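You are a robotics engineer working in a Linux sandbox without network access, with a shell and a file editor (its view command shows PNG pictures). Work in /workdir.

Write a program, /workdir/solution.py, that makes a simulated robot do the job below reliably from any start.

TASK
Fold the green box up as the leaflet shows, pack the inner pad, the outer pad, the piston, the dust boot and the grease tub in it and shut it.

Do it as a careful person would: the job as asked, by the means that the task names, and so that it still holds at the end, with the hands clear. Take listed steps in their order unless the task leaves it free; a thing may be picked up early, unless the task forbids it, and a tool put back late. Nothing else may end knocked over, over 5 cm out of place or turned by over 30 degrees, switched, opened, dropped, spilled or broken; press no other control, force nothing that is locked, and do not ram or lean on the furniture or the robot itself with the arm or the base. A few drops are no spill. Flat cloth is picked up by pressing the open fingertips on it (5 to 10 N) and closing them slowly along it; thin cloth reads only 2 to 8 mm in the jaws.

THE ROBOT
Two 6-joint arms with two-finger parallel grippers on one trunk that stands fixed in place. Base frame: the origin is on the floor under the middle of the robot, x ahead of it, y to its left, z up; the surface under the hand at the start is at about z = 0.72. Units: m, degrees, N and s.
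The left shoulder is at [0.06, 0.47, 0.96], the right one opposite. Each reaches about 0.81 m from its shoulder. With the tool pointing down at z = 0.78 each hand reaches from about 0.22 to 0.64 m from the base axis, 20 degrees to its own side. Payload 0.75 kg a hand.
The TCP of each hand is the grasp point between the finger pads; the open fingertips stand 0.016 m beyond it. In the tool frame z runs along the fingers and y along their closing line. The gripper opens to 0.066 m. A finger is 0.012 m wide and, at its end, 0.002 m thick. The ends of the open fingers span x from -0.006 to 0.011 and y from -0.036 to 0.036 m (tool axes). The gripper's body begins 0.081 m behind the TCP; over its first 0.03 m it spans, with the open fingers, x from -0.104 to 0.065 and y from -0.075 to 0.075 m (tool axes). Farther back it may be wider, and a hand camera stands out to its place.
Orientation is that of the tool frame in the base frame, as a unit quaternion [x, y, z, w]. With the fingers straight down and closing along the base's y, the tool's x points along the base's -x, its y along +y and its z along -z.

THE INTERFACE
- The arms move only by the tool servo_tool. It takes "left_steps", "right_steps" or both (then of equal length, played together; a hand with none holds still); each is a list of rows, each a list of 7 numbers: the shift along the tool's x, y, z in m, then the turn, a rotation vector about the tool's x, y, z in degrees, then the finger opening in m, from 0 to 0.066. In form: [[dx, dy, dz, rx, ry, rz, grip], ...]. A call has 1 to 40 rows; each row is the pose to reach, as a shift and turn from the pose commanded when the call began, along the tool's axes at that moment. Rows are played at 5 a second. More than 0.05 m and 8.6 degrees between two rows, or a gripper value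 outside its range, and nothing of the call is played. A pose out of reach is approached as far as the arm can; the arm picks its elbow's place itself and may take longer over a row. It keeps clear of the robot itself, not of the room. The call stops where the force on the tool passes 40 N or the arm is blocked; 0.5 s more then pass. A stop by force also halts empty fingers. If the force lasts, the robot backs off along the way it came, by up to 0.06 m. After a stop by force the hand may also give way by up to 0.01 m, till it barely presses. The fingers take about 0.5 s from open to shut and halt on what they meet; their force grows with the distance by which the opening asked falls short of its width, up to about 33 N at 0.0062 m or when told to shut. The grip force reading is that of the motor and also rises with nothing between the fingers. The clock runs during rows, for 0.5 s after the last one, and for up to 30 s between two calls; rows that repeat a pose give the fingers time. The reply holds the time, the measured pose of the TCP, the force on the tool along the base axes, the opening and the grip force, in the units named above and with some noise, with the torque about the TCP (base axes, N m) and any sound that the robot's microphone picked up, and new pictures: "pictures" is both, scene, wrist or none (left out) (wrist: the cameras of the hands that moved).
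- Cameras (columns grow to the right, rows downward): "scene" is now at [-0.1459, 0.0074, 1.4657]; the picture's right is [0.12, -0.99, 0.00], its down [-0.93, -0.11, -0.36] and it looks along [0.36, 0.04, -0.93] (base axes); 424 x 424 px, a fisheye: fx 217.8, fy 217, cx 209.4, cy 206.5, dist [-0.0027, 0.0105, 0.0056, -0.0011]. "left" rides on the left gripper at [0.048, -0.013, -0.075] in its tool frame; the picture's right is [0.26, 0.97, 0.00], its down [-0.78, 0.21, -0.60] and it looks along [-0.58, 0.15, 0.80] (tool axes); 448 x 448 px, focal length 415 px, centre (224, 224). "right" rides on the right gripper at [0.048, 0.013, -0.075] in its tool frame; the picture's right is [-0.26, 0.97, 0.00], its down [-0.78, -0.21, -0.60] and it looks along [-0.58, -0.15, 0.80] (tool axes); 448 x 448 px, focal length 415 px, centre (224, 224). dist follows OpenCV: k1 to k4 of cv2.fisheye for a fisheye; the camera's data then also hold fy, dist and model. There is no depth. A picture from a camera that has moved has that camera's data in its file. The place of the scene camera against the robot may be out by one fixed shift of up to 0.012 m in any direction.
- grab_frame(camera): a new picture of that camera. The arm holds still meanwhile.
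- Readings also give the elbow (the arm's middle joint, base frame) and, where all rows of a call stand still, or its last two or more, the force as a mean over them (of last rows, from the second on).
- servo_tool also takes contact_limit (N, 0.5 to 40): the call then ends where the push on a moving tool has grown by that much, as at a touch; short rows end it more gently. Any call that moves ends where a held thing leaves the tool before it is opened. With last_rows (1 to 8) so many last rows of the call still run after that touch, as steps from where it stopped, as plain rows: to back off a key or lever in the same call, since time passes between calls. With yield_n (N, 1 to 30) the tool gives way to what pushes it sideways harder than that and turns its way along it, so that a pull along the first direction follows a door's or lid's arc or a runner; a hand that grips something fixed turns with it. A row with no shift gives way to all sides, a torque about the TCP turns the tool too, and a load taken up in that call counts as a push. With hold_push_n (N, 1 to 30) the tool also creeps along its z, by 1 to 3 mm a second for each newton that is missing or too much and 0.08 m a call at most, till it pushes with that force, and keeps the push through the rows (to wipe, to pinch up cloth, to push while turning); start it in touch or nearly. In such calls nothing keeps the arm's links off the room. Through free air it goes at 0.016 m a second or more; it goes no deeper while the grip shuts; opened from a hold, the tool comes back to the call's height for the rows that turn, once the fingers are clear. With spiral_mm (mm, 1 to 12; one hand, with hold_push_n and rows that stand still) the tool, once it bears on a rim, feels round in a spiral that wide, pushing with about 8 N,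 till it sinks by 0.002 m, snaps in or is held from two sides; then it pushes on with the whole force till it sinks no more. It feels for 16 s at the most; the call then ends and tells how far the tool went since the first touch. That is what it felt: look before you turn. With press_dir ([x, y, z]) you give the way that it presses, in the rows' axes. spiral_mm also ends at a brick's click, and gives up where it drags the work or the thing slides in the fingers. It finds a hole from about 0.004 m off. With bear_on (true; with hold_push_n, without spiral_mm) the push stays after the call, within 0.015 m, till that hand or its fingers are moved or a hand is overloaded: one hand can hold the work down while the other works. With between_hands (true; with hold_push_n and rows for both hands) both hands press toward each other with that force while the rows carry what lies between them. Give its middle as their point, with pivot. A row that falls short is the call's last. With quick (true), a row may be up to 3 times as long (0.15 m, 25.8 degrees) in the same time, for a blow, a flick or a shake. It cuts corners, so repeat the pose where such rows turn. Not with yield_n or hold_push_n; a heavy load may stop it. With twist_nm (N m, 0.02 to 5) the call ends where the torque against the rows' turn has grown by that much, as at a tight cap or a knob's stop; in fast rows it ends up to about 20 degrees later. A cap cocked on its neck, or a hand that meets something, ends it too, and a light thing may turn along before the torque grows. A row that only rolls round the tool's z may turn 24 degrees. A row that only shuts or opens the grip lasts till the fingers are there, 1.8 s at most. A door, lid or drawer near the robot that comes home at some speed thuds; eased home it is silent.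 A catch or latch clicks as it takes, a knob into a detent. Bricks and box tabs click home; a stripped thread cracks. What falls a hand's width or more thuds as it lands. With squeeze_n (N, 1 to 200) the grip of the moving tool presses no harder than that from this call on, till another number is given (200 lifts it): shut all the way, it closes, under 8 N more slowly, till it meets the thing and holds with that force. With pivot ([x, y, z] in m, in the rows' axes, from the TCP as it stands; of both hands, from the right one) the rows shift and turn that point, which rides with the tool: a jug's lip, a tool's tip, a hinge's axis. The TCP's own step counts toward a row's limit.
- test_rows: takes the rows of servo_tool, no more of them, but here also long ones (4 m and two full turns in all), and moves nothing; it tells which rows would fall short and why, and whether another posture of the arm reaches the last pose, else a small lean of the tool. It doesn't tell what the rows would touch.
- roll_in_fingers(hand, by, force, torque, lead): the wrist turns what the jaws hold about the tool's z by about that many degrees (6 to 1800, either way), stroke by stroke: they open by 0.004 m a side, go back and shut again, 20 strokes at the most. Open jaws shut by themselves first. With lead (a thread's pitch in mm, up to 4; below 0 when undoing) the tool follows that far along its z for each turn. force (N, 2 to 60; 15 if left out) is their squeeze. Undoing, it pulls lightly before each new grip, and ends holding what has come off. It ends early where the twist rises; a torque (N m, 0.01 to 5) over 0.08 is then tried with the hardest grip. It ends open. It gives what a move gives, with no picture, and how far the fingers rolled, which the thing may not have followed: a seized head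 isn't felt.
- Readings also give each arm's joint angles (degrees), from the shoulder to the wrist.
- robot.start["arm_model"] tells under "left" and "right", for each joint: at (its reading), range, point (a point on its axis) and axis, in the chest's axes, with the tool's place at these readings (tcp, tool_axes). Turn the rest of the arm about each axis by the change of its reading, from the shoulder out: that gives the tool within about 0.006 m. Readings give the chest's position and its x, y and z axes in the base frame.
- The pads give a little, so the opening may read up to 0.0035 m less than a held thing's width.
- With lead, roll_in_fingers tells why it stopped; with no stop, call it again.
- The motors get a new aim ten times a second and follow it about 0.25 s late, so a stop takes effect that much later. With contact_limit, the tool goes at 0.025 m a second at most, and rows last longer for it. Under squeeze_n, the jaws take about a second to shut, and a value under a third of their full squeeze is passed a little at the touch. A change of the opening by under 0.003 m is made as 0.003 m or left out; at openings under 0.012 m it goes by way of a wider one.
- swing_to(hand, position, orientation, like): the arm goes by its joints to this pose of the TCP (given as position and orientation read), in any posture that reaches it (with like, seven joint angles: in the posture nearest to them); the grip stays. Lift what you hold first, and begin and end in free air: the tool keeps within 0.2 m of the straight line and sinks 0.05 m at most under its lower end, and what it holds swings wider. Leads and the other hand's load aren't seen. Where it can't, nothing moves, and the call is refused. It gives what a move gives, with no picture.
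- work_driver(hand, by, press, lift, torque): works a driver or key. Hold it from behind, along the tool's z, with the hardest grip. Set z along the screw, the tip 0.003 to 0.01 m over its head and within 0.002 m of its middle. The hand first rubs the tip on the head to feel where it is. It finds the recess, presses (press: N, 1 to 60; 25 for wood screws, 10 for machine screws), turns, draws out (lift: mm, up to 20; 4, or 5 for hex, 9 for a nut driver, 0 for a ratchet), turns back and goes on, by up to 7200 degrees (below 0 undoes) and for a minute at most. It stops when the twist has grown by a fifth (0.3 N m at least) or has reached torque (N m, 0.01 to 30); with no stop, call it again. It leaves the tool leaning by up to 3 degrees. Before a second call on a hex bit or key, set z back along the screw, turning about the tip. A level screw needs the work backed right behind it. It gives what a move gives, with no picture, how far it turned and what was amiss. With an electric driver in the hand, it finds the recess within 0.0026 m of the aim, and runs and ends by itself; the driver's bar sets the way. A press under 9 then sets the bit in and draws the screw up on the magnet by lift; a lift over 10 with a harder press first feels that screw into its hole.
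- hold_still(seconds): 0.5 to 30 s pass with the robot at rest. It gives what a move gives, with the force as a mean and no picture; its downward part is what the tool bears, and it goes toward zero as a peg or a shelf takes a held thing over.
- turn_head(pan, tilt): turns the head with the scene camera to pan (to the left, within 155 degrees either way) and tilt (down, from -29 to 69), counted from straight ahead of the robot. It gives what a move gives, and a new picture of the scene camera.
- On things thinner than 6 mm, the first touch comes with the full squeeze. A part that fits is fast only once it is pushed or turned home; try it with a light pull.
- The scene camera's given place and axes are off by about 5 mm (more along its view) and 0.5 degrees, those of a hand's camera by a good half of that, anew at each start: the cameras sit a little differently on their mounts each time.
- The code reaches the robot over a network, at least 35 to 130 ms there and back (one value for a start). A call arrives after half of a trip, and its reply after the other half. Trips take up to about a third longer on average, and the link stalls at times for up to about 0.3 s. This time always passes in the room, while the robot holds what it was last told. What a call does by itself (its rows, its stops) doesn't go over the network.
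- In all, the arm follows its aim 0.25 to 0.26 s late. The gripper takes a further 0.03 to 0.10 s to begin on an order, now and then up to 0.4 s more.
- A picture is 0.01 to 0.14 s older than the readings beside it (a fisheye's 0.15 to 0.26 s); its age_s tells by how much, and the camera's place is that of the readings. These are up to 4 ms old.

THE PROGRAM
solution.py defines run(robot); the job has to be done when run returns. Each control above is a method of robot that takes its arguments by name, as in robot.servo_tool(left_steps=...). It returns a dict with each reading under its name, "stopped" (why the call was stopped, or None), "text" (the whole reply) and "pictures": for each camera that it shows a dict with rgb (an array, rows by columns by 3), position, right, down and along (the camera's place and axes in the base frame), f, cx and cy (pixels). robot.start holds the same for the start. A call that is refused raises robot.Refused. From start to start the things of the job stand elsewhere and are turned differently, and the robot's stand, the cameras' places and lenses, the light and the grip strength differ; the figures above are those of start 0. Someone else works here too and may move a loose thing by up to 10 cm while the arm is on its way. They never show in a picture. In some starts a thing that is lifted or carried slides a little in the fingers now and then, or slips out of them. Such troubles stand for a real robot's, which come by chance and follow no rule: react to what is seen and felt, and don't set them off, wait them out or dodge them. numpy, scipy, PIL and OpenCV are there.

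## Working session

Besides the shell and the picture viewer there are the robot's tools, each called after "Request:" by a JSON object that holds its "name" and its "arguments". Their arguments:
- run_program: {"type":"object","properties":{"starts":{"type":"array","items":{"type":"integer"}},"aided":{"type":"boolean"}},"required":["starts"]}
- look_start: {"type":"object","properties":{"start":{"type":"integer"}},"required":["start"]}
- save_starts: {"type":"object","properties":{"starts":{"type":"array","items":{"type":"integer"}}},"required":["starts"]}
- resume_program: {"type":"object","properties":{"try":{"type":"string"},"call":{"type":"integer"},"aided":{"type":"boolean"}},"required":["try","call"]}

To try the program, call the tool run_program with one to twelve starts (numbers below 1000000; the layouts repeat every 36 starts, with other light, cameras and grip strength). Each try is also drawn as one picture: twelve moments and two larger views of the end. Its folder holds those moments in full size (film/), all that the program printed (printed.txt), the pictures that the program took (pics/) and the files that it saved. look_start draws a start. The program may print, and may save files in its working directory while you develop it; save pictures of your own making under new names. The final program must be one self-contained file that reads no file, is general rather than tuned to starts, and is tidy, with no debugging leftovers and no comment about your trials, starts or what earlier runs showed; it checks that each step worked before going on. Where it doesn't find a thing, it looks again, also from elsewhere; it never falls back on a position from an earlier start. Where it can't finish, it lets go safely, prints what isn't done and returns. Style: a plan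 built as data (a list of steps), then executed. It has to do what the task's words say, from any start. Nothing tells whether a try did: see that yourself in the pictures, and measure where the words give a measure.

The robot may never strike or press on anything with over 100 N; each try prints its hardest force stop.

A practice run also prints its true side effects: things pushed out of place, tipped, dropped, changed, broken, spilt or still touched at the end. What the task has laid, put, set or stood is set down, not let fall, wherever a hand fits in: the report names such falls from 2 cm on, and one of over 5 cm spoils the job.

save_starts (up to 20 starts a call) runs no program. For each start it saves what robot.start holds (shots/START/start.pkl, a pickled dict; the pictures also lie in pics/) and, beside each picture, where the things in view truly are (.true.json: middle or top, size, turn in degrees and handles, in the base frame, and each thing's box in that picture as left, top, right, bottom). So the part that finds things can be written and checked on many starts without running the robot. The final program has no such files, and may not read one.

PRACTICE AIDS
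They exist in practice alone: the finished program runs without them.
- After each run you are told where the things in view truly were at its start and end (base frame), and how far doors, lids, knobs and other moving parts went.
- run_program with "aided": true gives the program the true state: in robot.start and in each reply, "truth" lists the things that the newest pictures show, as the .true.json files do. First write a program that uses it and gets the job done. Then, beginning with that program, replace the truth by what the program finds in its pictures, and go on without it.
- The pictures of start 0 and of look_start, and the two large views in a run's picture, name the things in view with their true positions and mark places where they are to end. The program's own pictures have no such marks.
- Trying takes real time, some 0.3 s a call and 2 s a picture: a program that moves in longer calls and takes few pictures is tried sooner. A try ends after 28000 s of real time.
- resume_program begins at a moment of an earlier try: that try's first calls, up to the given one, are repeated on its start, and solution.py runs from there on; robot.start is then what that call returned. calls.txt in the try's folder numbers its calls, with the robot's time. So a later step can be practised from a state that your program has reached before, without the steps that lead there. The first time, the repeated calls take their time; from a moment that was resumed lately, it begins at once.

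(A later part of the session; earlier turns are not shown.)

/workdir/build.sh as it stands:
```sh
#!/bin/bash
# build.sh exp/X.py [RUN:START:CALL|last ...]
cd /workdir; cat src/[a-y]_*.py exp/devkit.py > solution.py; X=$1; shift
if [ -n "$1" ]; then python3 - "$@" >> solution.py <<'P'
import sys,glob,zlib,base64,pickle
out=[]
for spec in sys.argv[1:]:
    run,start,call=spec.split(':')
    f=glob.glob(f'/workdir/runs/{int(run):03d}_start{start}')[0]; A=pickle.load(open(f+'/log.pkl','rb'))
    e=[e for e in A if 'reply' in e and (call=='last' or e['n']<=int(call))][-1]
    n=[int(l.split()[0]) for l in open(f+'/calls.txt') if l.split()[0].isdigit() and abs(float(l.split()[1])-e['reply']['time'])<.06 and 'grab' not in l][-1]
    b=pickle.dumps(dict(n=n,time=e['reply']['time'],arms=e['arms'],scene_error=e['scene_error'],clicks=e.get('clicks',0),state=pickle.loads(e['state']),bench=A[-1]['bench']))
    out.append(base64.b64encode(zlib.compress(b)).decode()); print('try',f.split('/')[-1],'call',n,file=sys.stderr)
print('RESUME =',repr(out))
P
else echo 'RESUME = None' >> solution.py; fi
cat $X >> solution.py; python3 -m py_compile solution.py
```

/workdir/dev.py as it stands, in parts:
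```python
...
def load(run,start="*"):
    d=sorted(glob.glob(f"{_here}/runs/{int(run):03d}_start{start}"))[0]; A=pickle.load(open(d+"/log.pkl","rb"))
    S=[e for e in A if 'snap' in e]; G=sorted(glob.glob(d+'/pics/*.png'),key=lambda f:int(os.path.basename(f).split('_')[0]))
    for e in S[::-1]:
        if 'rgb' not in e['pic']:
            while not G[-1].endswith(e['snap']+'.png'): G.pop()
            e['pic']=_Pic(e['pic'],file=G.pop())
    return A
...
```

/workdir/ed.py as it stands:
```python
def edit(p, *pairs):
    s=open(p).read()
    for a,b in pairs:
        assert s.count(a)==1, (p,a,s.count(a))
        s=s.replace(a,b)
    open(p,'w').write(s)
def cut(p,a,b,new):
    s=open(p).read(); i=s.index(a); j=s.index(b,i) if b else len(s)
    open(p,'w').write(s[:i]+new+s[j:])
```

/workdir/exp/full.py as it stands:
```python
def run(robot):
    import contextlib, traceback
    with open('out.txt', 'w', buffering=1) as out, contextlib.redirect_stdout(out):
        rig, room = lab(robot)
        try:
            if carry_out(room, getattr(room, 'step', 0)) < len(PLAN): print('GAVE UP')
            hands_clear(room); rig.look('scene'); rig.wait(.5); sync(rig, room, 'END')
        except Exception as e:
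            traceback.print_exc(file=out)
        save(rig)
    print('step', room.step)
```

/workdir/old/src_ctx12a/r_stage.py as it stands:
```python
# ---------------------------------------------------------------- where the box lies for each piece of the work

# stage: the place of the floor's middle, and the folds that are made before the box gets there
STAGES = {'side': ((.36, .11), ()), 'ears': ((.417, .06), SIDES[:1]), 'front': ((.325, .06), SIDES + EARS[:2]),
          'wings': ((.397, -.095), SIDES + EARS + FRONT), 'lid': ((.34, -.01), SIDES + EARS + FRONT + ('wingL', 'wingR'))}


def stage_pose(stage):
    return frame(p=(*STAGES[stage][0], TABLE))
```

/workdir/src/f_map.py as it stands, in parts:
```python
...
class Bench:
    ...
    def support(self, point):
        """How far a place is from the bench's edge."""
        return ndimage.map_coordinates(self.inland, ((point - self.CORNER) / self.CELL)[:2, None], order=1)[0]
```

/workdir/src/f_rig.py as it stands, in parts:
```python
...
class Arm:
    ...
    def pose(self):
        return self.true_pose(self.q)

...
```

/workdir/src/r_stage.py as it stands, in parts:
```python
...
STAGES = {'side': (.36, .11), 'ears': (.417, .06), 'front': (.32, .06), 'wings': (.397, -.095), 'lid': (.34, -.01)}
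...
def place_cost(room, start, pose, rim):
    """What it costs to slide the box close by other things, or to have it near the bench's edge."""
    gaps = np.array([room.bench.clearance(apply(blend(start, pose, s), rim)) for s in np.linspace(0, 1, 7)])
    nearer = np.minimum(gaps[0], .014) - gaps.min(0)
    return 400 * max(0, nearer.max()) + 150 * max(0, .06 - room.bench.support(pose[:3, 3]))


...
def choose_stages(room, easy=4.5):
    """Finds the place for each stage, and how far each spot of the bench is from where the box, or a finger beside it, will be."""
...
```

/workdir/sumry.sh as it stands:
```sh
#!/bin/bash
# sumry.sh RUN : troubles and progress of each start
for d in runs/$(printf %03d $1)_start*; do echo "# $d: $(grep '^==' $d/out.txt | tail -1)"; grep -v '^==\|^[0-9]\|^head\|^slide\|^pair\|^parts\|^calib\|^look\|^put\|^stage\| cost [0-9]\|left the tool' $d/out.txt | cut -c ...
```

View /workdir/v/a.png

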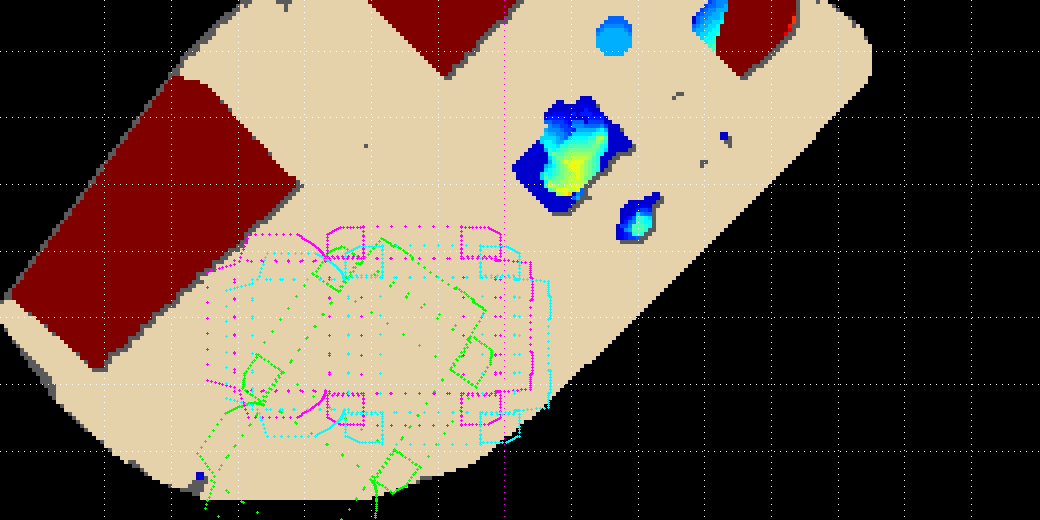

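```bash
cd /workdir; python3 - <<'P'
from ed import *
edit('src/r_stage.py',
("""    nearer = np.minimum(gaps[0], .014) - gaps.min(0)
    return 400 * max(0, nearer.max()) + 150 * max(0, .06 - room.bench.support(pose[:3, 3]))""",
"""    passing, lying = (np.minimum(gaps[0], .014) - gaps.min(0)).max(), .012 - gaps[-1].min()
    return 400 * (max(0, passing) + max(0, lying)) + 150 * max(0, .06 - room.bench.support(pose[:3, 3]))"""))
P
cat > /tmp/stg.py <<'P'
import sys; sys.path.insert(0,'/workdir'); from dev import *
import io,contextlib
for a in sys.argv[1:]:
    run,start=map(int,a.split(':'))
    try: L=load(run,start)
    except Exception as e: print(a,'none'); continue
    n=min(e['n'] for e in L if 'reply' in e and e['state'] and pickle.loads(e['state']).get('step',2)>=2 and len(pickle.loads(e['state'])['parts'])==5)
    old=pickle.loads([e for e in L if 'reply' in e and e['state']][-1]['state'])['stages']
    rig,room=dry(run,start,n); room.stages={}
    o=io.StringIO()
    with contextlib.redirect_stdout(o): choose_stages(room)
    costs=re.findall(r'cost (\S+)',o.getvalue())
    print(a,start%36,' '.join('%s %s%s c%s'%(k,((v[:2,3]-STAGES[k])*1000).round().astype(int).tolist(),'' if k not in old or np.allclose(old[k],v) else '(was %s)'%((old[k][:2,3]-STAGES[k])*1000).round().astype(int).tolist(),c) for (k,v),c in zip(room.stages.items(),costs) if np.abs(v[:2,3]-STAGES[k]).max()>.001 or k in old and not np.allclose(old[k],v)),flush=True)
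P
ls runs | grep "^07[234]" | tr '\n' ' '; (OMP_NUM_THREADS=1 python3 /tmp/stg.py 74:57 74:38 74:60 74:64 74:66 &  OMP_NUM_THREADS=1 python3 /tmp/stg.py 74:68 74:71 74:39 74:43 74:69; wait)
```

```text
072_start1 072_start11 072_start12 072_start13 072_start15 072_start16 072_start2 072_start21 072_start31 072_start4 072_start6 072_start8 073_start15 073_start16 073_start18 073_start19 073_start2 073_start21 073_start22 073_start23 073_start25 073_start27 073_start29 073_start6 074_start38 074_start39 074_start43 074_start57 074_start60 074_start64 074_start66 074_start68 074_start69 074_start71 74:57 21 side [-14, 42](was [28, 28]) c9.5
74:38 2 wings [0, 28] c7.3 lid [14, 14] c4.9
74:68 32 front [-28, 28] c5.3
74:60 24 front [0, 14] c4.8
74:71 35 
74:39 3 
74:43 7 
74:64 28 front [0, 14] c5.1 wings [0, 14] c4.8
74:69 33 
74:66 30 
```

```bash
cd /workdir; (OMP_NUM_THREADS=1 python3 /tmp/stg.py 72:31 73:2 72:11 &  OMP_NUM_THREADS=1 python3 /tmp/stg.py 73:21 73:19 73:22; wait); python3 final.py | tail -3; ./build.sh exp/full.py
```

```text
73:21 none
73:19 none
73:22 none
72:31 31 front [0, 0](was [14, 0]) c4.5 wings [0, 28] c5.4 lid [0, 0](was [0, 14]) c4.5
73:2 2 wings [0, 28] c7.3 lid [14, 14](was [28, 0]) c4.9
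72:11 11 
unused []
undefined []
2582 lines; longest 237
```

Request:
{"name": "run_program", "arguments": {"starts": [105,74,93,103,77,81,90,91,94,95,99], "aided": true}}

```text
start 105: the simulator could not run this start; take another

start 74: the simulator could not run this start; take another

start 93: the program ran to its end; ended at 1982 s after 807 calls; force stops 0; side effects: none; picture: runs/075_start93/film.png
truly, at the start (base frame, m): green box middle [0.317, 0.207, 0.721], turned 55.0 degrees; inner pad middle [0.435, -0.105, 0.728], turned 59.0 degrees; green box inside top [0.316, 0.208, 0.723], turned 55.0 degrees; outer pad middle [0.472, 0.026, 0.728], turned 56.0 degrees; piston middle [0.339, -0.025, 0.733], turned 12.0 degrees; dust boot middle [0.626, 0.191, 0.728], turned 27.0 degrees; grease tub middle [0.652, 0.108, 0.732], turned -2.0 degrees; green box left front ear middle [0.33, 0.046, 0.721], turned to -0.0 degrees (shut 90.0, open 0.0); green box left side middle [0.246, 0.104, 0.721], turned to 0.0 degrees (shut 90.0, open 0.0); green box right side middle [0.389, 0.311, 0.721], turned to 0.0 degrees (shut 90.0, open 0.0); green box right back ear middle [0.306, 0.368, 0.721], turned to 0.0 degrees (shut 90.0, open 0.0); green box wall top middle [0.423, 0.135, 0.721], turned to -0.0 degrees (shut 90.0, open 0.0); green box front wall middle [0.4, 0.15, 0.721], turned to -0.0 degrees (shut 90.0, open 0.0); green box inner wall middle [0.445, 0.119, 0.721], turned to -0.0 degrees (shut 90.0, open 0.0); green box back wall middle [0.234, 0.265, 0.721], turned to -0.0 degrees (shut 90.0, open 0.0); green box right front ear middle [0.473, 0.252, 0.721], turned to -0.0 degrees (shut 90.0, open 0.0)
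truly, at the end (base frame, m): green box middle [0.342, -0.02, 0.721], turned -1.0 degrees; inner pad middle [0.297, -0.036, 0.731], turned 0.0 degrees; green box inside top [0.342, -0.018, 0.723], turned -1.0 degrees; outer pad middle [0.31, 0.023, 0.731], turned -1.0 degrees; piston middle [0.411, -0.015, 0.736], turned 149.0 degrees; dust boot middle [0.379, -0.049, 0.731], turned -77.0 degrees; grease tub middle [0.371, 0.022, 0.735], turned -168.0 degrees; leaflet middle [0.515, 0.495, 0.853], turned -47.0 degrees
truly, parts that move: green box left front ear turns from 90 (shut) to 0 (open) degrees: -0 at the start, -69.7 to 172 on the way, 89.6 at the end; green box left side turns from 90 (shut) to 0 (open) degrees: 0 at the start, 0 to 158 on the way, 90.9 at the end; green box right side turns from 90 (shut) to 0 (open) degrees: 0 at the start, 0 to 158.7 on the way, 90.8 at the end; green box right back ear turns from 90 (shut) to 0 (open) degrees: 0 at the start, -71.2 to 172 on the way, 90.1 at the end; green box wall top turns from 90 (shut) to 0 (open) degrees: -0 at the start, -0.2 to 98.7 on the way, 79.8 at the end; green box front wall turns from 90 (shut) to 0 (open) degrees: -0 at the start, -0 to 90.6 on the way, 89.5 at the end; green box inner wall turns from 90 (shut) to 0 (open) degrees: -0 at the start, -0 to 110.5 on the way, 99.2 at the end; green box back wall turns from 90 (shut) to 0 (open) degrees: -0 at the start, -0.1 to 90.6 on the way, 87.3 at the end
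step 22

start 103: the program ran to its end; ended at 2301 s after 961 calls; force stops 1, the hardest at 40 N; side effects: pad box on the floor; picture: runs/075_start103/film.png
truly, at the start (base frame, m): green box middle [0.312, 0.169, 0.721], turned 26.0 degrees; inner pad middle [0.517, -0.068, 0.728], turned 132.0 degrees; green box inside top [0.311, 0.171, 0.723], turned 26.0 degrees; outer pad middle [0.61, 0.105, 0.728], turned -16.0 degrees; piston middle [0.448, -0.086, 0.733], turned -106.0 degrees; dust boot middle [0.539, 0.022, 0.728], turned 14.0 degrees; grease tub middle [0.587, -0.035, 0.732], turned 7.0 degrees; green box right side middle [0.425, 0.225, 0.721], turned to 0.0 degrees (shut 90.0, open 0.0); green box front wall middle [0.356, 0.079, 0.721], turned to -0.0 degrees (shut 90.0, open 0.0); green box right front ear middle [0.47, 0.133, 0.721], turned to -0.0 degrees (shut 90.0, open 0.0); green box wall top middle [0.368, 0.054, 0.721], turned to -0.0 degrees (shut 90.0, open 0.0); green box right back ear middle [0.38, 0.315, 0.721], turned to 0.0 degrees (shut 90.0, open 0.0); green box inner wall middle [0.38, 0.03, 0.721], turned to 0.0 degrees (shut 90.0, open 0.0); green box back wall middle [0.267, 0.26, 0.721], turned to -0.0 degrees (shut 90.0, open 0.0); green box left front ear middle [0.244, 0.022, 0.721], turned to -0.0 degrees (shut 90.0, open 0.0); green box lid middle [0.225, 0.345, 0.721], turned to 0.0 degrees (shut 90.0, open 0.0)
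truly, at the end (base frame, m): leaflet middle [0.614, 0.418, 0.853], turned -59.0 degrees
truly, parts that move: green box right side turns from 90 (shut) to 0 (open) degrees: 0 at the start, 0 to 158.2 on the way, 90.1 at the end; green box front wall turns from 90 (shut) to 0 (open) degrees: -0 at the start, -0.1 to 90.7 on the way, 89.4 at the end; green box right front ear turns from 90 (shut) to 0 (open) degrees: -0 at the start, -69.8 to 167.7 on the way, 89.6 at the end; green box wall top turns from 90 (shut) to 0 (open) degrees: -0 at the start, -0.1 to 98.4 on the way, 86.2 at the end; green box right back ear turns from 90 (shut) to 0 (open) degrees: 0 at the start, -69.7 to 169.6 on the way, 87.7 at the end; green box inner wall turns from 90 (shut) to 0 (open) degrees: 0 at the start, 0 to 110.4 on the way, 92.9 at the end; green box back wall turns from 90 (shut) to 0 (open) degrees: -0 at the start, -1.4 to 91 on the way, 58.5 at the end; green box left front ear turns from 90 (shut) to 0 (open) degrees: -0 at the start, -65.3 to 168.7 on the way, 89.6 at the end
step 21

start 77: the program ran to its end; ended at 2023 s after 801 calls; force stops 1, the hardest at 40 N; side effects: none; picture: runs/075_start77/film.png
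truly, at the start (base frame, m): green box middle [0.43, 0.157, 0.722], turned 2.0 degrees; inner pad middle [0.307, -0.028, 0.728], turned -6.0 degrees; green box inside top [0.43, 0.158, 0.723], turned 2.0 degrees; outer pad middle [0.424, -0.049, 0.728], turned -14.0 degrees; piston middle [0.248, -0.169, 0.733], turned -22.0 degrees; dust boot middle [0.389, -0.126, 0.728], turned -58.0 degrees; grease tub middle [0.604, -0.173, 0.732], turned 155.0 degrees; green box left side middle [0.305, 0.152, 0.722], turned to 0.0 degrees (shut 90.0, open 0.0); green box front wall middle [0.434, 0.056, 0.722], turned to -0.0 degrees (shut 90.0, open 0.0); green box back wall middle [0.426, 0.257, 0.721], turned to -0.0 degrees (shut 90.0, open 0.0); green box wall top middle [0.435, 0.029, 0.721], turned to 0.0 degrees (shut 90.0, open 0.0); green box left front ear middle [0.308, 0.05, 0.722], turned to 0.0 degrees (shut 90.0, open 0.0); green box left back ear middle [0.301, 0.252, 0.721], turned to 0.0 degrees (shut 90.0, open 0.0); green box inner wall middle [0.436, 0.002, 0.721], turned to 0.0 degrees (shut 90.0, open 0.0); green box right side middle [0.556, 0.161, 0.722], turned to 0.0 degrees (shut 90.0, open 0.0); coolant outlet middle [0.283, -0.273, 0.749], turned -90.0 degrees
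truly, at the end (base frame, m): green box middle [0.349, -0.017, 0.721], turned 0.0 degrees; inner pad middle [0.302, -0.036, 0.731], turned 1.0 degrees; outer pad middle [0.316, 0.021, 0.731], turned -180.0 degrees; piston middle [0.418, -0.009, 0.736], turned 144.0 degrees; grease tub middle [0.383, 0.022, 0.735], turned 139.0 degrees; new thermostat middle [0.368, -0.443, 0.745], turned -90.0 degrees; scrap tray middle [0.378, -0.593, 0.735], turned -90.0 degrees; rusty thermostat middle [0.498, -0.443, 0.745], turned -90.0 degrees; coolant outlet middle [0.283, -0.273, 0.749], turned -90.0 degrees
truly, parts that move: green box left side turns from 90 (shut) to 0 (open) degrees: 0 at the start, 0 to 158.5 on the way, 90.8 at the end; green box front wall turns from 90 (shut) to 0 (open) degrees: -0 at the start, -0.1 to 90.7 on the way, 89.5 at the end; green box back wall turns from 90 (shut) to 0 (open) degrees: -0 at the start, -0.1 to 90.6 on the way, 87.5 at the end; green box wall top turns from 90 (shut) to 0 (open) degrees: 0 at the start, -0.1 to 98.3 on the way, 81.4 at the end; green box left front ear turns from 90 (shut) to 0 (open) degrees: 0 at the start, -71.2 to 172 on the way, 89.6 at the end; green box left back ear turns from 90 (shut) to 0 (open) degrees: 0 at the start, -71.2 to 172 on the way, 91 at the end; green box inner wall turns from 90 (shut) to 0 (open) degrees: 0 at the start, 0 to 110.6 on the way, 97.6 at the end; green box right side turns from 90 (shut) to 0 (open) degrees: 0 at the start, 0 to 158.9 on the way, 90.7 at the end
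step 22

start 81: the simulator could not run this start; take another

start 90: the program ran to its end; ended at 1996 s after 822 calls; force stops 0; side effects: none; picture: runs/075_start90/film.png
truly, at the start (base frame, m): green box middle [0.346, 0.163, 0.721], turned -32.0 degrees; inner pad middle [0.528, -0.204, 0.728], turned -78.0 degrees; green box inside top [0.347, 0.164, 0.723], turned -32.0 degrees; outer pad middle [0.383, -0.065, 0.728], turned -21.0 degrees; piston middle [0.31, -0.172, 0.733], turned -28.0 degrees; dust boot middle [0.476, -0.065, 0.728], turned -30.0 degrees; grease tub middle [0.518, 0.032, 0.732], turned 109.0 degrees; green box back wall middle [0.4, 0.248, 0.721], turned to -0.0 degrees (shut 90.0, open 0.0); green box right side middle [0.453, 0.096, 0.721], turned to 0.0 degrees (shut 90.0, open 0.0); green box front wall middle [0.293, 0.078, 0.721], turned to -0.0 degrees (shut 90.0, open 0.0); green box right back ear middle [0.506, 0.181, 0.721], turned to 0.0 degrees (shut 90.0, open 0.0); coolant outlet middle [0.283, -0.273, 0.749], turned -90.0 degrees; green box wall top middle [0.278, 0.054, 0.721], turned to -0.0 degrees (shut 90.0, open 0.0); green box right front ear middle [0.398, 0.009, 0.721], turned to -0.0 degrees (shut 90.0, open 0.0); green box left side middle [0.24, 0.23, 0.721], turned to 0.0 degrees (shut 90.0, open 0.0); green box left back ear middle [0.294, 0.314, 0.721], turned to 0.0 degrees (shut 90.0, open 0.0)
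truly, at the end (base frame, m): green box middle [0.358, -0.016, 0.721], turned -1.0 degrees; inner pad middle [0.309, -0.028, 0.731], turned -1.0 degrees; outer pad middle [0.324, 0.03, 0.731], turned 178.0 degrees; piston middle [0.425, -0.01, 0.736], turned 167.0 degrees; dust boot middle [0.384, -0.036, 0.731], turned -57.0 degrees; grease tub middle [0.387, 0.024, 0.735], turned -117.0 degrees; new thermostat middle [0.368, -0.443, 0.745], turned -90.0 degrees; scrap tray middle [0.378, -0.593, 0.735], turned -90.0 degrees; rusty thermostat middle [0.498, -0.443, 0.745], turned -90.0 degrees; coolant outlet middle [0.283, -0.273, 0.749], turned -90.0 degrees
truly, parts that move: green box back wall turns from 90 (shut) to 0 (open) degrees: -0 at the start, -0.1 to 90.6 on the way, 87.3 at the end; green box right side turns from 90 (shut) to 0 (open) degrees: 0 at the start, 0 to 159.5 on the way, 91.2 at the end; green box front wall turns from 90 (shut) to 0 (open) degrees: -0 at the start, -0 to 90.6 on the way, 89.5 at the end; green box right back ear turns from 90 (shut) to 0 (open) degrees: 0 at the start, -73.9 to 169.9 on the way, 89.5 at the end; green box wall top turns from 90 (shut) to 0 (open) degrees: -0 at the start, -0.2 to 98.4 on the way, 79.6 at the end; green box right front ear turns from 90 (shut) to 0 (open) degrees: -0 at the start, -73.9 to 172 on the way, 89.6 at the end; green box left side turns from 90 (shut) to 0 (open) degrees: 0 at the start, 0 to 155.9 on the way, 90.2 at the end; green box left back ear turns from 90 (shut) to 0 (open) degrees: 0 at the start, -62.6 to 166.4 on the way, 89.4 at the end
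step 22

start 91: the simulator could not run this start; take another

start 94: the program ran to its end; ended at 1864 s after 787 calls; force stops 0; side effects: none; picture: runs/075_start94/film.png
truly, at the start (base frame, m): green box middle [0.381, 0.101, 0.721], turned 22.0 degrees; inner pad middle [0.272, -0.113, 0.728], turned -17.0 degrees; green box inside top [0.381, 0.103, 0.723], turned 22.0 degrees; outer pad middle [0.443, -0.172, 0.728], turned 6.0 degrees; piston middle [0.255, -0.217, 0.733], turned -30.0 degrees; dust boot middle [0.52, -0.094, 0.728], turned -137.0 degrees; grease tub middle [0.324, -0.201, 0.732], turned -9.0 degrees; green box left side middle [0.265, 0.054, 0.721], turned to 0.0 degrees (shut 90.0, open 0.0); green box back wall middle [0.343, 0.195, 0.721], turned to -0.0 degrees (shut 90.0, open 0.0); green box front wall middle [0.42, 0.008, 0.721], turned to -0.0 degrees (shut 90.0, open 0.0); green box left back ear middle [0.227, 0.146, 0.721], turned to 0.0 degrees (shut 90.0, open 0.0); green box left front ear middle [0.304, -0.041, 0.721], turned to -0.0 degrees (shut 90.0, open 0.0); coolant outlet middle [0.283, -0.373, 0.749], turned -90.0 degrees; green box wall top middle [0.43, -0.017, 0.721], turned to -0.0 degrees (shut 90.0, open 0.0); green box right side middle [0.498, 0.149, 0.721], turned to 0.0 degrees (shut 90.0, open 0.0); green box inner wall middle [0.44, -0.042, 0.721], turned to -0.0 degrees (shut 90.0, open 0.0)
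truly, at the end (base frame, m): green box middle [0.341, -0.013, 0.721], turned 0.0 degrees; inner pad middle [0.3, -0.034, 0.731], turned 0.0 degrees; outer pad middle [0.309, 0.026, 0.731], turned 0.0 degrees; piston middle [0.411, -0.007, 0.736], turned -150.0 degrees; grease tub middle [0.378, 0.025, 0.735], turned 156.0 degrees; new thermostat middle [0.368, -0.543, 0.745], turned -90.0 degrees; coolant outlet middle [0.283, -0.373, 0.749], turned -90.0 degrees; rusty thermostat middle [0.498, -0.543, 0.745], turned -90.0 degrees; scrap tray middle [0.378, -0.693, 0.735], turned -90.0 degrees
truly, parts that move: green box left side turns from 90 (shut) to 0 (open) degrees: 0 at the start, 0 to 154.7 on the way, 91 at the end; green box back wall turns from 90 (shut) to 0 (open) degrees: -0 at the start, -0.1 to 90.5 on the way, 87.3 at the end; green box front wall turns from 90 (shut) to 0 (open) degrees: -0 at the start, -0 to 90.7 on the way, 89.5 at the end; green box left back ear turns from 90 (shut) to 0 (open) degrees: 0 at the start, -58.8 to 172 on the way, 89.5 at the end; green box left front ear turns from 90 (shut) to 0 (open) degrees: -0 at the start, -58.8 to 172 on the way, 89.6 at the end; green box wall top turns from 90 (shut) to 0 (open) degrees: -0 at the start, -0.1 to 98.8 on the way, 80.3 at the end; green box right side turns from 90 (shut) to 0 (open) degrees: 0 at the start, 0 to 158.6 on the way, 91.2 at the end; green box inner wall turns from 90 (shut) to 0 (open) degrees: -0 at the start, -0.4 to 110.6 on the way, 98.7 at the end
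step 22

start 95: the program ran to its end; ended at 1692 s after 697 calls; force stops 1, the hardest at 40 N; side effects: none; picture: runs/075_start95/film.png
truly, at the start (base frame, m): green box middle [0.39, 0.081, 0.721], turned -11.0 degrees; inner pad middle [0.349, -0.141, 0.728], turned 95.0 degrees; green box inside top [0.39, 0.083, 0.723], turned -11.0 degrees; outer pad middle [0.541, -0.208, 0.728], turned 165.0 degrees; piston middle [0.439, -0.219, 0.733], turned 12.0 degrees; dust boot middle [0.593, 0.066, 0.728], turned -144.0 degrees; grease tub middle [0.429, -0.159, 0.732], turned -164.0 degrees; green box inner wall middle [0.361, -0.071, 0.721], turned to -0.0 degrees (shut 90.0, open 0.0); green box wall top middle [0.366, -0.045, 0.721], turned to -0.0 degrees (shut 90.0, open 0.0); coolant outlet middle [0.283, -0.323, 0.749], turned -90.0 degrees; green box front wall middle [0.371, -0.018, 0.721], turned to -0.0 degrees (shut 90.0, open 0.0); green box right front ear middle [0.494, -0.043, 0.721], turned to -0.0 degrees (shut 90.0, open 0.0); green box left side middle [0.267, 0.104, 0.721], turned to 0.0 degrees (shut 90.0, open 0.0); green box back wall middle [0.409, 0.18, 0.721], turned to -0.0 degrees (shut 90.0, open 0.0); green box left back ear middle [0.286, 0.203, 0.721], turned to 0.0 degrees (shut 90.0, open 0.0); green box left front ear middle [0.248, 0.004, 0.721], turned to -0.0 degrees (shut 90.0, open 0.0)
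truly, at the end (base frame, m): green box middle [0.35, -0.022, 0.721], turned -1.0 degrees; inner pad middle [0.302, -0.037, 0.731], turned -1.0 degrees; green box inside top [0.35, -0.021, 0.723], turned -1.0 degrees; outer pad middle [0.322, 0.023, 0.731], turned -2.0 degrees; piston middle [0.42, -0.018, 0.736], turned 116.0 degrees; dust boot middle [0.39, -0.056, 0.731], turned -36.0 degrees; grease tub middle [0.387, 0.016, 0.735], turned -30.0 degrees; new thermostat middle [0.368, -0.493, 0.745], turned -90.0 degrees; rusty thermostat middle [0.498, -0.493, 0.745], turned -90.0 degrees; coolant outlet middle [0.283, -0.323, 0.749], turned -90.0 degrees; scrap tray middle [0.378, -0.643, 0.735], turned -90.0 degrees
truly, parts that move: green box inner wall turns from 90 (shut) to 0 (open) degrees: -0 at the start, -0 to 110.8 on the way, 99.4 at the end; green box wall top turns from 90 (shut) to 0 (open) degrees: -0 at the start, -0.1 to 98.9 on the way, 79.6 at the end; green box front wall turns from 90 (shut) to 0 (open) degrees: -0 at the start, -0 to 90.7 on the way, 89.5 at the end; green box right front ear turns from 90 (shut) to 0 (open) degrees: -0 at the start, -72.2 to 172 on the way, 89.6 at the end; green box left side turns from 90 (shut) to 0 (open) degrees: 0 at the start, 0 to 158 on the way, 90.9 at the end; green box back wall turns from 90 (shut) to 0 (open) degrees: -0 at the start, -0.1 to 90.6 on the way, 87.4 at the end; green box left back ear turns from 90 (shut) to 0 (open) degrees: 0 at the start, -69.4 to 172 on the way, 91.1 at the end; green box left front ear turns from 90 (shut) to 0 (open) degrees: -0 at the start, -69.4 to 172 on the way, 89.6 at the end
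step 22

start 99: the simulator could not run this start; take another
```

```bash
cd /workdir; for s in 105 74 81 91 99; do echo "## $s"; ls runs/075_start$s 2>/dev/null | tr '\n' ' '; tail -2 runs/075_start$s/out.txt 2>/dev/null | cut -c1-160; done; ./sumry.sh 75 | cut -c1-200; free -m; nproc
```

```text
## 105
out.txt pics printed.txt solution.py 87 up         tip -164 -210 48.6 miss -2.8 0.2 -3.8 F -2 -1 -8 w 33.0 g 13 |  | 458 231 721 y27 t0
92 down       tip -178 -612 5.6 miss -0.9 1.6 -1.8 F -7 3 7 w 33.0 g 12 |  | 458 231 721 y27 t0
## 74
out.txt pics printed.txt solution.py put grease tub 0.89 (array([6.4, 3.6]), 30)
== 4 fold the right side up | call 112 t 302
## 81
out.txt pics printed.txt solution.py stage ears [0.417 0.06 ] cost 4.5
stage front [0.292 0.088] cost 5.3
## 91
out.txt pics printed.txt solution.py find the parts: not in sight: outer pad, dust boot
== 1 find the parts | call 235 t 357
## 99
out.txt pics printed.txt solution.py slide {'right': [-2.0, 3.0], 'left': [-1.0, 1.0]}
200  fit 149 0.96 moved -1 4 1.8 err -1 -2 -0.6  | 
# runs/075_start103: == 21 shut the lid | call 816 t 1957
      1 clear the parts out of the way: the right hand was stopped on its way
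      1 clear the parts out of the way: the inner pad has slipped from the fingers
      1 pack the outer pad: the outer pad is not between the fingers
      1 stopped: stopped in row 4 (left hand): the force on the tool passed its limit at 40 N 
      1 shut the lid: the lid does not go down
      5 shut the lid: the box does not look as it should
      1 GAVE UP
# runs/075_start105: == 3 clear the parts out of the way | call 39 t 88
# runs/075_start74: == 4 fold the right side up | call 112 t 302
# runs/075_start77: == 21 shut the lid | call 754 t 1891
      1 stopped: stopped in row 39 (right hand): the force on the tool passed its limit at 40 N 
      1 fold the front wall up and roll the inner wall over: the inner wall has sprung back
# runs/075_start81: == 2 find room for the work | call 40 t 76
# runs/075_start90: == 21 shut the lid | call 780 t 1876
      1 pack the outer pad: the outer pad does not lie clear of the walls
      2 pack the piston: the piston is not where it was
# runs/075_start91: == 1 find the parts | call 235 t 357
      2 find the parts: not in sight: dust boot
      2 find the parts: not in sight: outer pad, dust boot
# runs/075_start93: == 21 shut the lid | call 761 t 1848
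# runs/075_start94: == 21 shut the lid | call 742 t 1741
# runs/075_start95: == 21 shut the lid | call 655 t 1574
      1 stopped: stopped in row 25 (left hand): the force on the tool passed its limit at 40 N 
# runs/075_start99: == 5 fold the left side up | call 189 t 367
      1 raked to [ 0.519 -0.112] -49
               total        used        free      shared  buff/cache   available
Mem:            3984         385        3583          13         254        3598
Swap:              0           0           0
2
```

View /workdir/runs/075_start103/film.png

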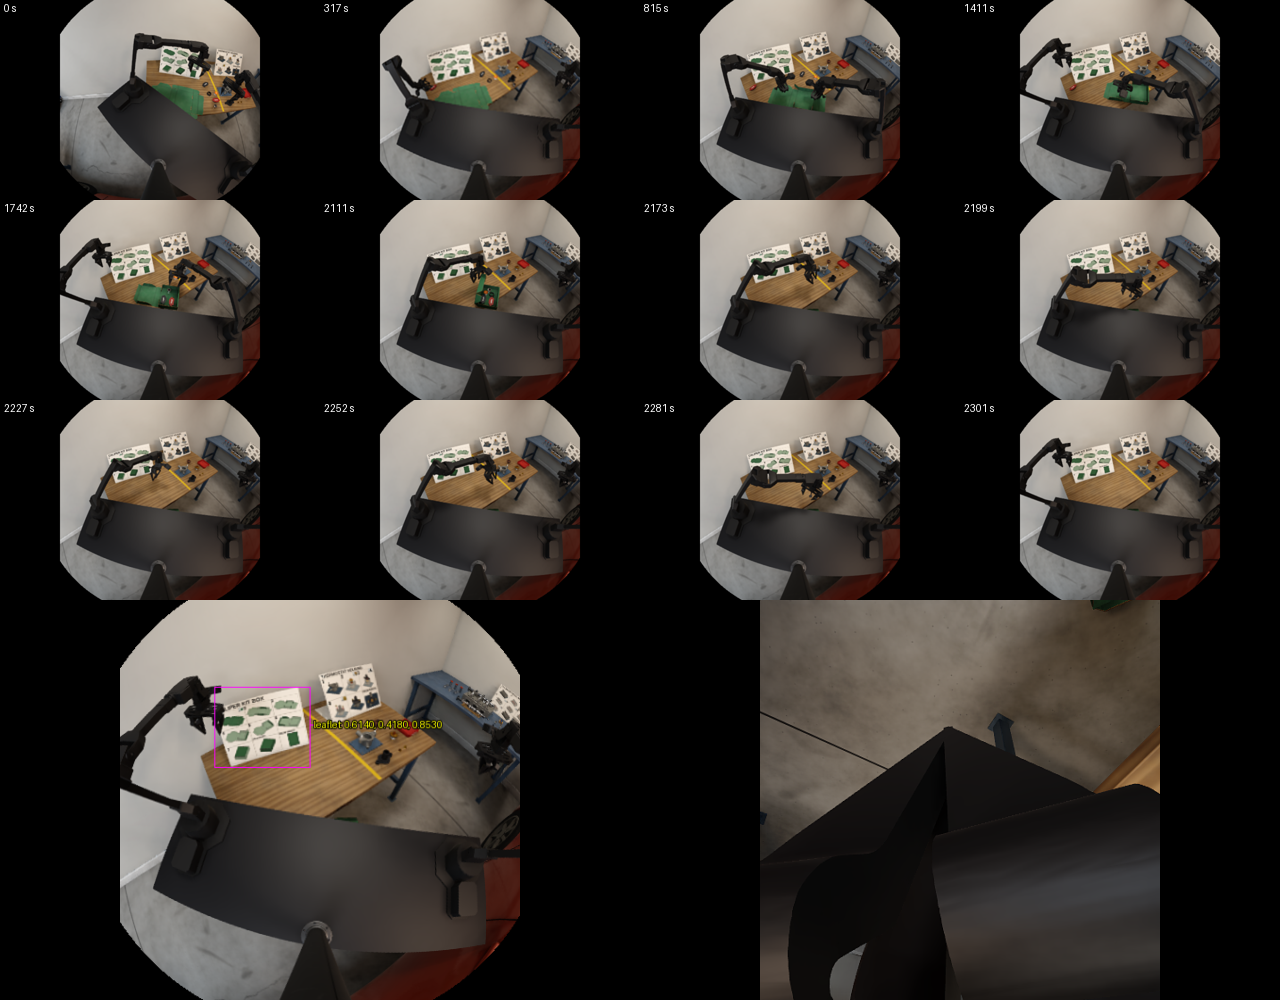

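```bash
cd /workdir; cut -c1-260 runs/075_start91/out.txt | head -30; cat src/e_parts.py | cut -c1-240; sed -n 1,75p src/d_see.py
```

```text
== 0 find the blank | call 0 t 0
calibration ['l', 'l', 'l', 'r', 'r', 'r'] [0.4 0.5 0.4 0.6 0.4 0.6]
== 1 find the parts | call 23 t 41
parts {'inner pad': ([0.24, -0.071], 0.9), 'outer pad': ([0.541, -0.15], 0.69), 'piston': ([0.323, -0.107], 0.9), 'dust boot': ([0.443, -0.147], 0.6), 'grease tub': ([0.228, -0.153], 0.97)} 31
find the parts: not in sight: dust boot
== 1 find the parts | call 76 t 113
parts {'inner pad': ([0.242, -0.073], 0.9), 'outer pad': ([0.54, -0.149], 0.69), 'piston': ([0.322, -0.107], 0.89), 'dust boot': ([0.442, -0.146], 0.59), 'grease tub': ([0.228, -0.152], 0.99)} 55
find the parts: not in sight: dust boot
== 1 find the parts | call 129 t 186
parts {'inner pad': ([0.239, -0.071], 0.91), 'outer pad': ([0.541, -0.15], 0.67), 'piston': ([0.323, -0.107], 0.88), 'dust boot': ([0.443, -0.146], 0.58), 'grease tub': ([0.227, -0.152], 0.99)} 79
find the parts: not in sight: outer pad, dust boot
== 1 find the parts | call 182 t 270
parts {'inner pad': ([0.239, -0.072], 0.91), 'outer pad': ([0.542, -0.152], 0.67), 'piston': ([0.323, -0.107], 0.89), 'dust boot': ([0.443, -0.148], 0.57), 'grease tub': ([0.228, -0.153], 0.99)} 103
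find the parts: not in sight: outer pad, dust boot
== 1 find the parts | call 235 t 357
# ---------------------------------------------------------------- finding the parts
# A part is an upright solid of one tone. Its pose is the one at which that tone ends just where its outline should be seen.

def ramp(x, zero, one):
    return np.clip((x - zero) / (one - zero), 0, 1)


def tones(view):
    """For each pixel, from 0 to 1, how far it has each of the tones that tell the things on the bench apart."""
    if not hasattr(view, 'tones'):
        r, g, b = cv2.split(cv2.GaussianBlur(view.rgb, (0, 0), .7) + 4)
        warm, yellow = np.log(r / g), np.log(g / b)
        grey = ramp(np.abs(warm + yellow), .42, .2) * ramp(np.abs(warm), .3, .18)
        view.tones = {'red': ramp(warm, .35, .6) * ramp(yellow, .45, .25),
                      'orange': np.maximum(ramp(warm, .3, .48) * ramp(yellow, .45, .65), ramp(r, 215, 245) * ramp(warm, .15, .22)),
                      'dark': np.maximum(ramp(np.abs(warm + yellow), .5, .3) * ramp(np.abs(warm), .3, .2) * ramp(view.light, 150, 110), ramp(view.light / (cv2.dilate(view.light, np.ones((5, 5))) + 1), .7, .5) * ramp(view.light, 80, 50)),
                      'grey': grey,
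                      'blue': ramp(warm, -.05, -.12) * ramp(yellow, -.08, -.16),
                      'yellow': ramp(warm, -.05, .05) * ramp(warm, .46, .38) * ramp(yellow, .56, .66),
                      'wood': ramp(warm, .1, .16) * ramp(warm, .46, .38) * ramp(yellow, .17, .25) * ramp(yellow, .66, .56) * ramp(view.light, 12, 20)}
    return view.tones


def disc(radius):
    return np.array([(np.cos(a), np.sin(a)) for a in np.radians(np.arange(0, 360, 15))]) * radius


class Part:
    """A loose part. Its layers of the one tone are each an outline, a hole and two depths under its top, in millimetres."""

    def __init__(self, name, height, tone, squeeze, *layers):
        self.name, self.height, self.tone, self.squeeze, self.layers = name, height, tone, squeeze, layers
        self.half = np.max(layers[0][0], 0) / 1000
        self.round = np.ptp(self.half) < .002

    def solid(self, pose):
        return block(pose, (*-self.half, 0), (*self.half, self.height), self.half[1] * (1 if self.round else .7))

    def rim(self, pose):
        return apply(pose, np.pad(np.array(self.layers[0][0]) / 1000, ((0, 0), (0, 1))))

    def balls(self, pose, radius=.007):
        """Balls that fill the part's rim, each as its middle and its radius."""
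        rim = np.array(self.layers[0][0])[::2] / 1000
        rim *= 1 - radius / np.linalg.norm(rim, axis=1, keepdims=True)
        return np.array([(*apply(pose, (x, y, z)), radius) for x, y in rim for z in (radius, self.height - radius)])

    def shadow(self, toward, yaw, cell, size):
        """A mask of the part as it shows in the plane of its top, from a camera that lies this far to the side for each unit of height."""
        mask = np.zeros((2 * size + 1,) * 2, np.uint8)
        for outline, hole, start, end in self.layers:
            for depth in np.linspace(start, end, 2 + int((end - start) * np.linalg.norm(toward))):
                shapes = [(np.array(shape) @ turn(EZ, yaw)[:2, :2].T + toward * depth) / 1000 for shape in (outline, hole) if shape is not None]
                cv2.fillPoly(mask, [np.round((shape / cell + size) * 16).astype(np.int32) for shape in shapes], 1, shift=4)
        return mask

    def guesses(self, view, top, middle, reach, cell=.003):
        """The few places and turns at which a rough pattern of the part fits a picture best."""
        grid = np.arange(-reach - .06, reach + .06, cell)
        x, y = np.meshgrid(middle[0] + grid, middle[1] + grid)
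        P = apply(inv(view.pose), np.stack([x, y, np.full(x.shape, top - self.layers[-1][3] / 2000)], -1))
        uv = view.pixels(P)
        known = view.inside(uv, 0) & (P[..., 2] > .02) & (sample(view.hidden, uv) < .5)
        tone, fits = (sample(tones(view)[self.tone], uv) * known).astype(np.float32), []
        yaws = [0] if self.round else range(0, 180, 15)
        for yaw in yaws:
            inside = self.shadow(np.zeros(2), yaw, cell, 20)
            wide, wider = (cv2.dilate(cv2.morphologyEx(inside, cv2.MORPH_CLOSE, np.ones((13, 13))), cv2.getStructuringElement(cv2.MORPH_ELLIPSE, (k, k))) for k in (3, 7))
            fits.append(cv2.filter2D(tone, -1, inside / inside.sum() - (wider - wide) / (wider - wide).sum()))
        best, which = np.max(fits, 0), np.argmax(fits, 0)
        peaks = np.argwhere((best == cv2.dilate(best, np.ones((7, 7)))) & (best > .15) & (np.hypot(x - middle[0], y - middle[1]) < reach))
        peaks = sorted(map(tuple, peaks), key=lambda k: -best[k])[:4]
        return [vec(x[k], y[k], yaws[which[k]] + flip) for k in peaks for flip in ([0] if self.round else (0, 180))]

    def refine(self, view, top, pose, scales):
        """Shifts and turns a pose (x, y, yaw) until the tone ends most sharply at the part's outline. Gives it with that sharpness."""
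        cell, size = .0005, 180
        mask = self.shadow((view.pose[:2, 3] - pose[:2]) / (view.pose[2, 3] - top), pose[2], cell, size)
        rim = np.vstack([c[::8, 0] for c in cv2.findContours(mask, cv2.RETR_LIST, cv2.CHAIN_APPROX_NONE)[0] if len(c) > 60])
        soft = cv2.GaussianBlur(mask.astype(np.float32), (0, 0), 3)
        normal = -np.stack([slope[rim[:, 1], rim[:, 0]] for slope in np.gradient(soft)[::-1]], 1)
        normal /= np.linalg.norm(normal, axis=1, keepdims=True) + 1e-9
        probes, yaw = (rim - size) * cell + normal * vec(-.003, -.0014, .0008, .003)[:, None, None], pose[2]
        steps = np.array([(i, j, k) for i in (0, -1, 1) for j in (0, -1, 1) for k in ([0] if self.round else (0, -1, 1))]) * vec(.001, .001, 1.5)
        for scale in scales:
            poses = pose + scale * steps
            uv = view.project(np.array([apply(frame(turn(EZ, a - yaw), (x, y, top)), np.pad(probes, ((0, 0), (0, 0), (0, 1)))) for x, y, a in poses]))
            seen = (view.inside(uv, 0) & (sample(view.hidden, uv) < .5)).all(1)
            sharp = np.tensordot(sample(tones(view)[self.tone], uv), (.5, .5, -.5, -.5), (1, 0))
            score = (sharp * seen).sum(1) / np.maximum(seen.sum(1), .75 * len(rim))
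            pose = poses[score.argmax()]
        return score.max(), pose

    def find(self, view, middle, reach, level=TABLE):
        """The part's pose within reach of a place, and how well it matches (0 to 1)."""
        top = level + self.height
        rough = [self.refine(view, top, guess, (3, 3, 3, 2, 1)) for guess in self.guesses(view, top, middle, reach)]
        if not rough:
            return None, 0.
        score, (x, y, yaw) = self.refine(view, top, max(rough, key=lambda pair: pair[0])[1], (1, 1, .4, .4))
        return frame(turn(EZ, yaw), (x, y, level)), score


PLATE = _both([(32, -21), (36, -5.5), (44, -5.5), (44, 4), (39, 4), (37.5, 7), (23, 18.3), (8, 20.8)])
LINING = _both([(27.5, -17), (32, 4), (20, 14), (8, 16.5)])
PARTS = {part.name: part for part in (
    Part('inner pad', .016, 'red', 22, (PLATE, None, 0, 5)),
    Part('outer pad', .016, 'dark', 22, (PLATE, None, 0, 5), (LINING, None, 5, 16)),
    Part('piston', .026, 'grey', 15, (disc(17), None, 0, 1)),
    Part('dust boot', .016, 'dark', 5, (disc(21.5), disc(16), 3, 13), (disc(19), disc(16), 0, 16)),
    Part('grease tub', .024, 'orange', 14, (disc(18), None, 0, 5)))}


# ---------------------------------------------------------------- pictures

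class View:
    """One picture with its camera."""

    def __init__(self, picture, pose=None, own_fingers=None):
        self.rgb = np.asarray(picture['rgb'], np.float32)
        self.pose = frame(np.array([picture[k] for k in ('right', 'down', 'along')]).T, picture['position']) if pose is None else pose
        self.focal = vec(picture['f'], picture.get('fy', picture['f']))
        self.centre = vec(picture['cx'], picture['cy']) - .5
        self.dist = np.asarray(picture['dist'], float) if picture.get('model') == 'fisheye' else None
        r, g, b = cv2.split(cv2.GaussianBlur(self.rgb, (0, 0), .7))
        self.light = (r + g + b) / 3
        self.green = np.clip(np.minimum(g - (r + b) / 2, g - r + .3 * self.light), 0, None)
        self.share = self.green / (self.light + 8)
        self.hidden = np.zeros(self.light.shape, np.float32) if own_fingers is None else own_fingers

    def pixels(self, P):
        """Where points, given in camera axes, lie in the picture."""
        if self.dist is None:
            return P[..., :2] / np.maximum(P[..., 2:], 1e-3) * self.focal + self.centre
        r = np.maximum(np.linalg.norm(P[..., :2], axis=-1, keepdims=True), 1e-9)
        t = np.arctan2(r, P[..., 2:])
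        return P[..., :2] / r * t * np.polyval([*self.dist[::-1], 1], t * t) * self.focal + self.centre

    def rays(self, uv):
        """The directions, in camera axes, of these pixels."""
        m = (uv - self.centre) / self.focal
        if self.dist is None:
            d = np.concatenate([m, np.ones_like(m[..., :1])], -1)
            return d / np.linalg.norm(d, axis=-1, keepdims=True)
        r = np.maximum(np.linalg.norm(m, axis=-1, keepdims=True), 1e-9)
        t = r
        for _ in range(4):
            t = r / np.polyval([*self.dist[::-1], 1], t * t)
        return np.concatenate([m / r * np.sin(t), np.cos(t)], -1)

    def project(self, P):
        return self.pixels(apply(inv(self.pose), P))

    def onto(self, uv, height):
        """Where the pixels' rays meet a level plane."""
        d = self.rays(np.asarray(uv, float)) @ self.pose[:3, :3].T
        return self.pose[:3, 3] + d * (height - self.pose[2, 3]) / np.minimum(d[..., 2:], -1e-3)

    def inside(self, uv, margin=3):
        return ((uv > margin) & (uv < np.array(self.light.shape[::-1]) - 1 - margin)).all(-1)


def sample(image, uv):
    """An image's values at pixels given in an array of any shape."""
    uv = np.asarray(uv, np.float32)
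    flat = uv.reshape(-1, 2)
    grid = np.pad(flat, ((0, 256 - len(flat) % 256), (0, 0))).reshape(-1, 256, 2)
    values = cv2.remap(image, grid, None, cv2.INTER_LINEAR, borderMode=cv2.BORDER_REPLICATE)
    return values.reshape((-1,) + image.shape[2:])[:len(flat)].reshape(uv.shape[:-1] + image.shape[2:])


def _rim(outline, hole=False, step=.004):
    """Points along an outline, with the outward direction at each."""
    points, normals = [], []
    for a, b in zip(outline, np.roll(outline, -1, 0)):
        n = int(round(np.linalg.norm(b - a) / step))
        d = unit(b - a) * (-1 if hole else 1)
        points += [a + (b - a) * (k + .5) / n for k in range(n)]
        normals += [(d[1], -d[0])] * n
    return np.array(points), np.array(normals)


def _stencil(name):
    """A panel as a mask of two cells a millimetre, and the corner where it begins."""
    outline = PANELS[name][3]
    corner = outline.min(0) - .002
    mask = np.zeros(np.ceil((outline.max(0) + .002 - corner) * 2000).astype(int)[::-1], np.uint8)
    for shape, value in [(outline, 1)] + [(slot, 0) for slot in SLOTS if name == 'floor']:
```

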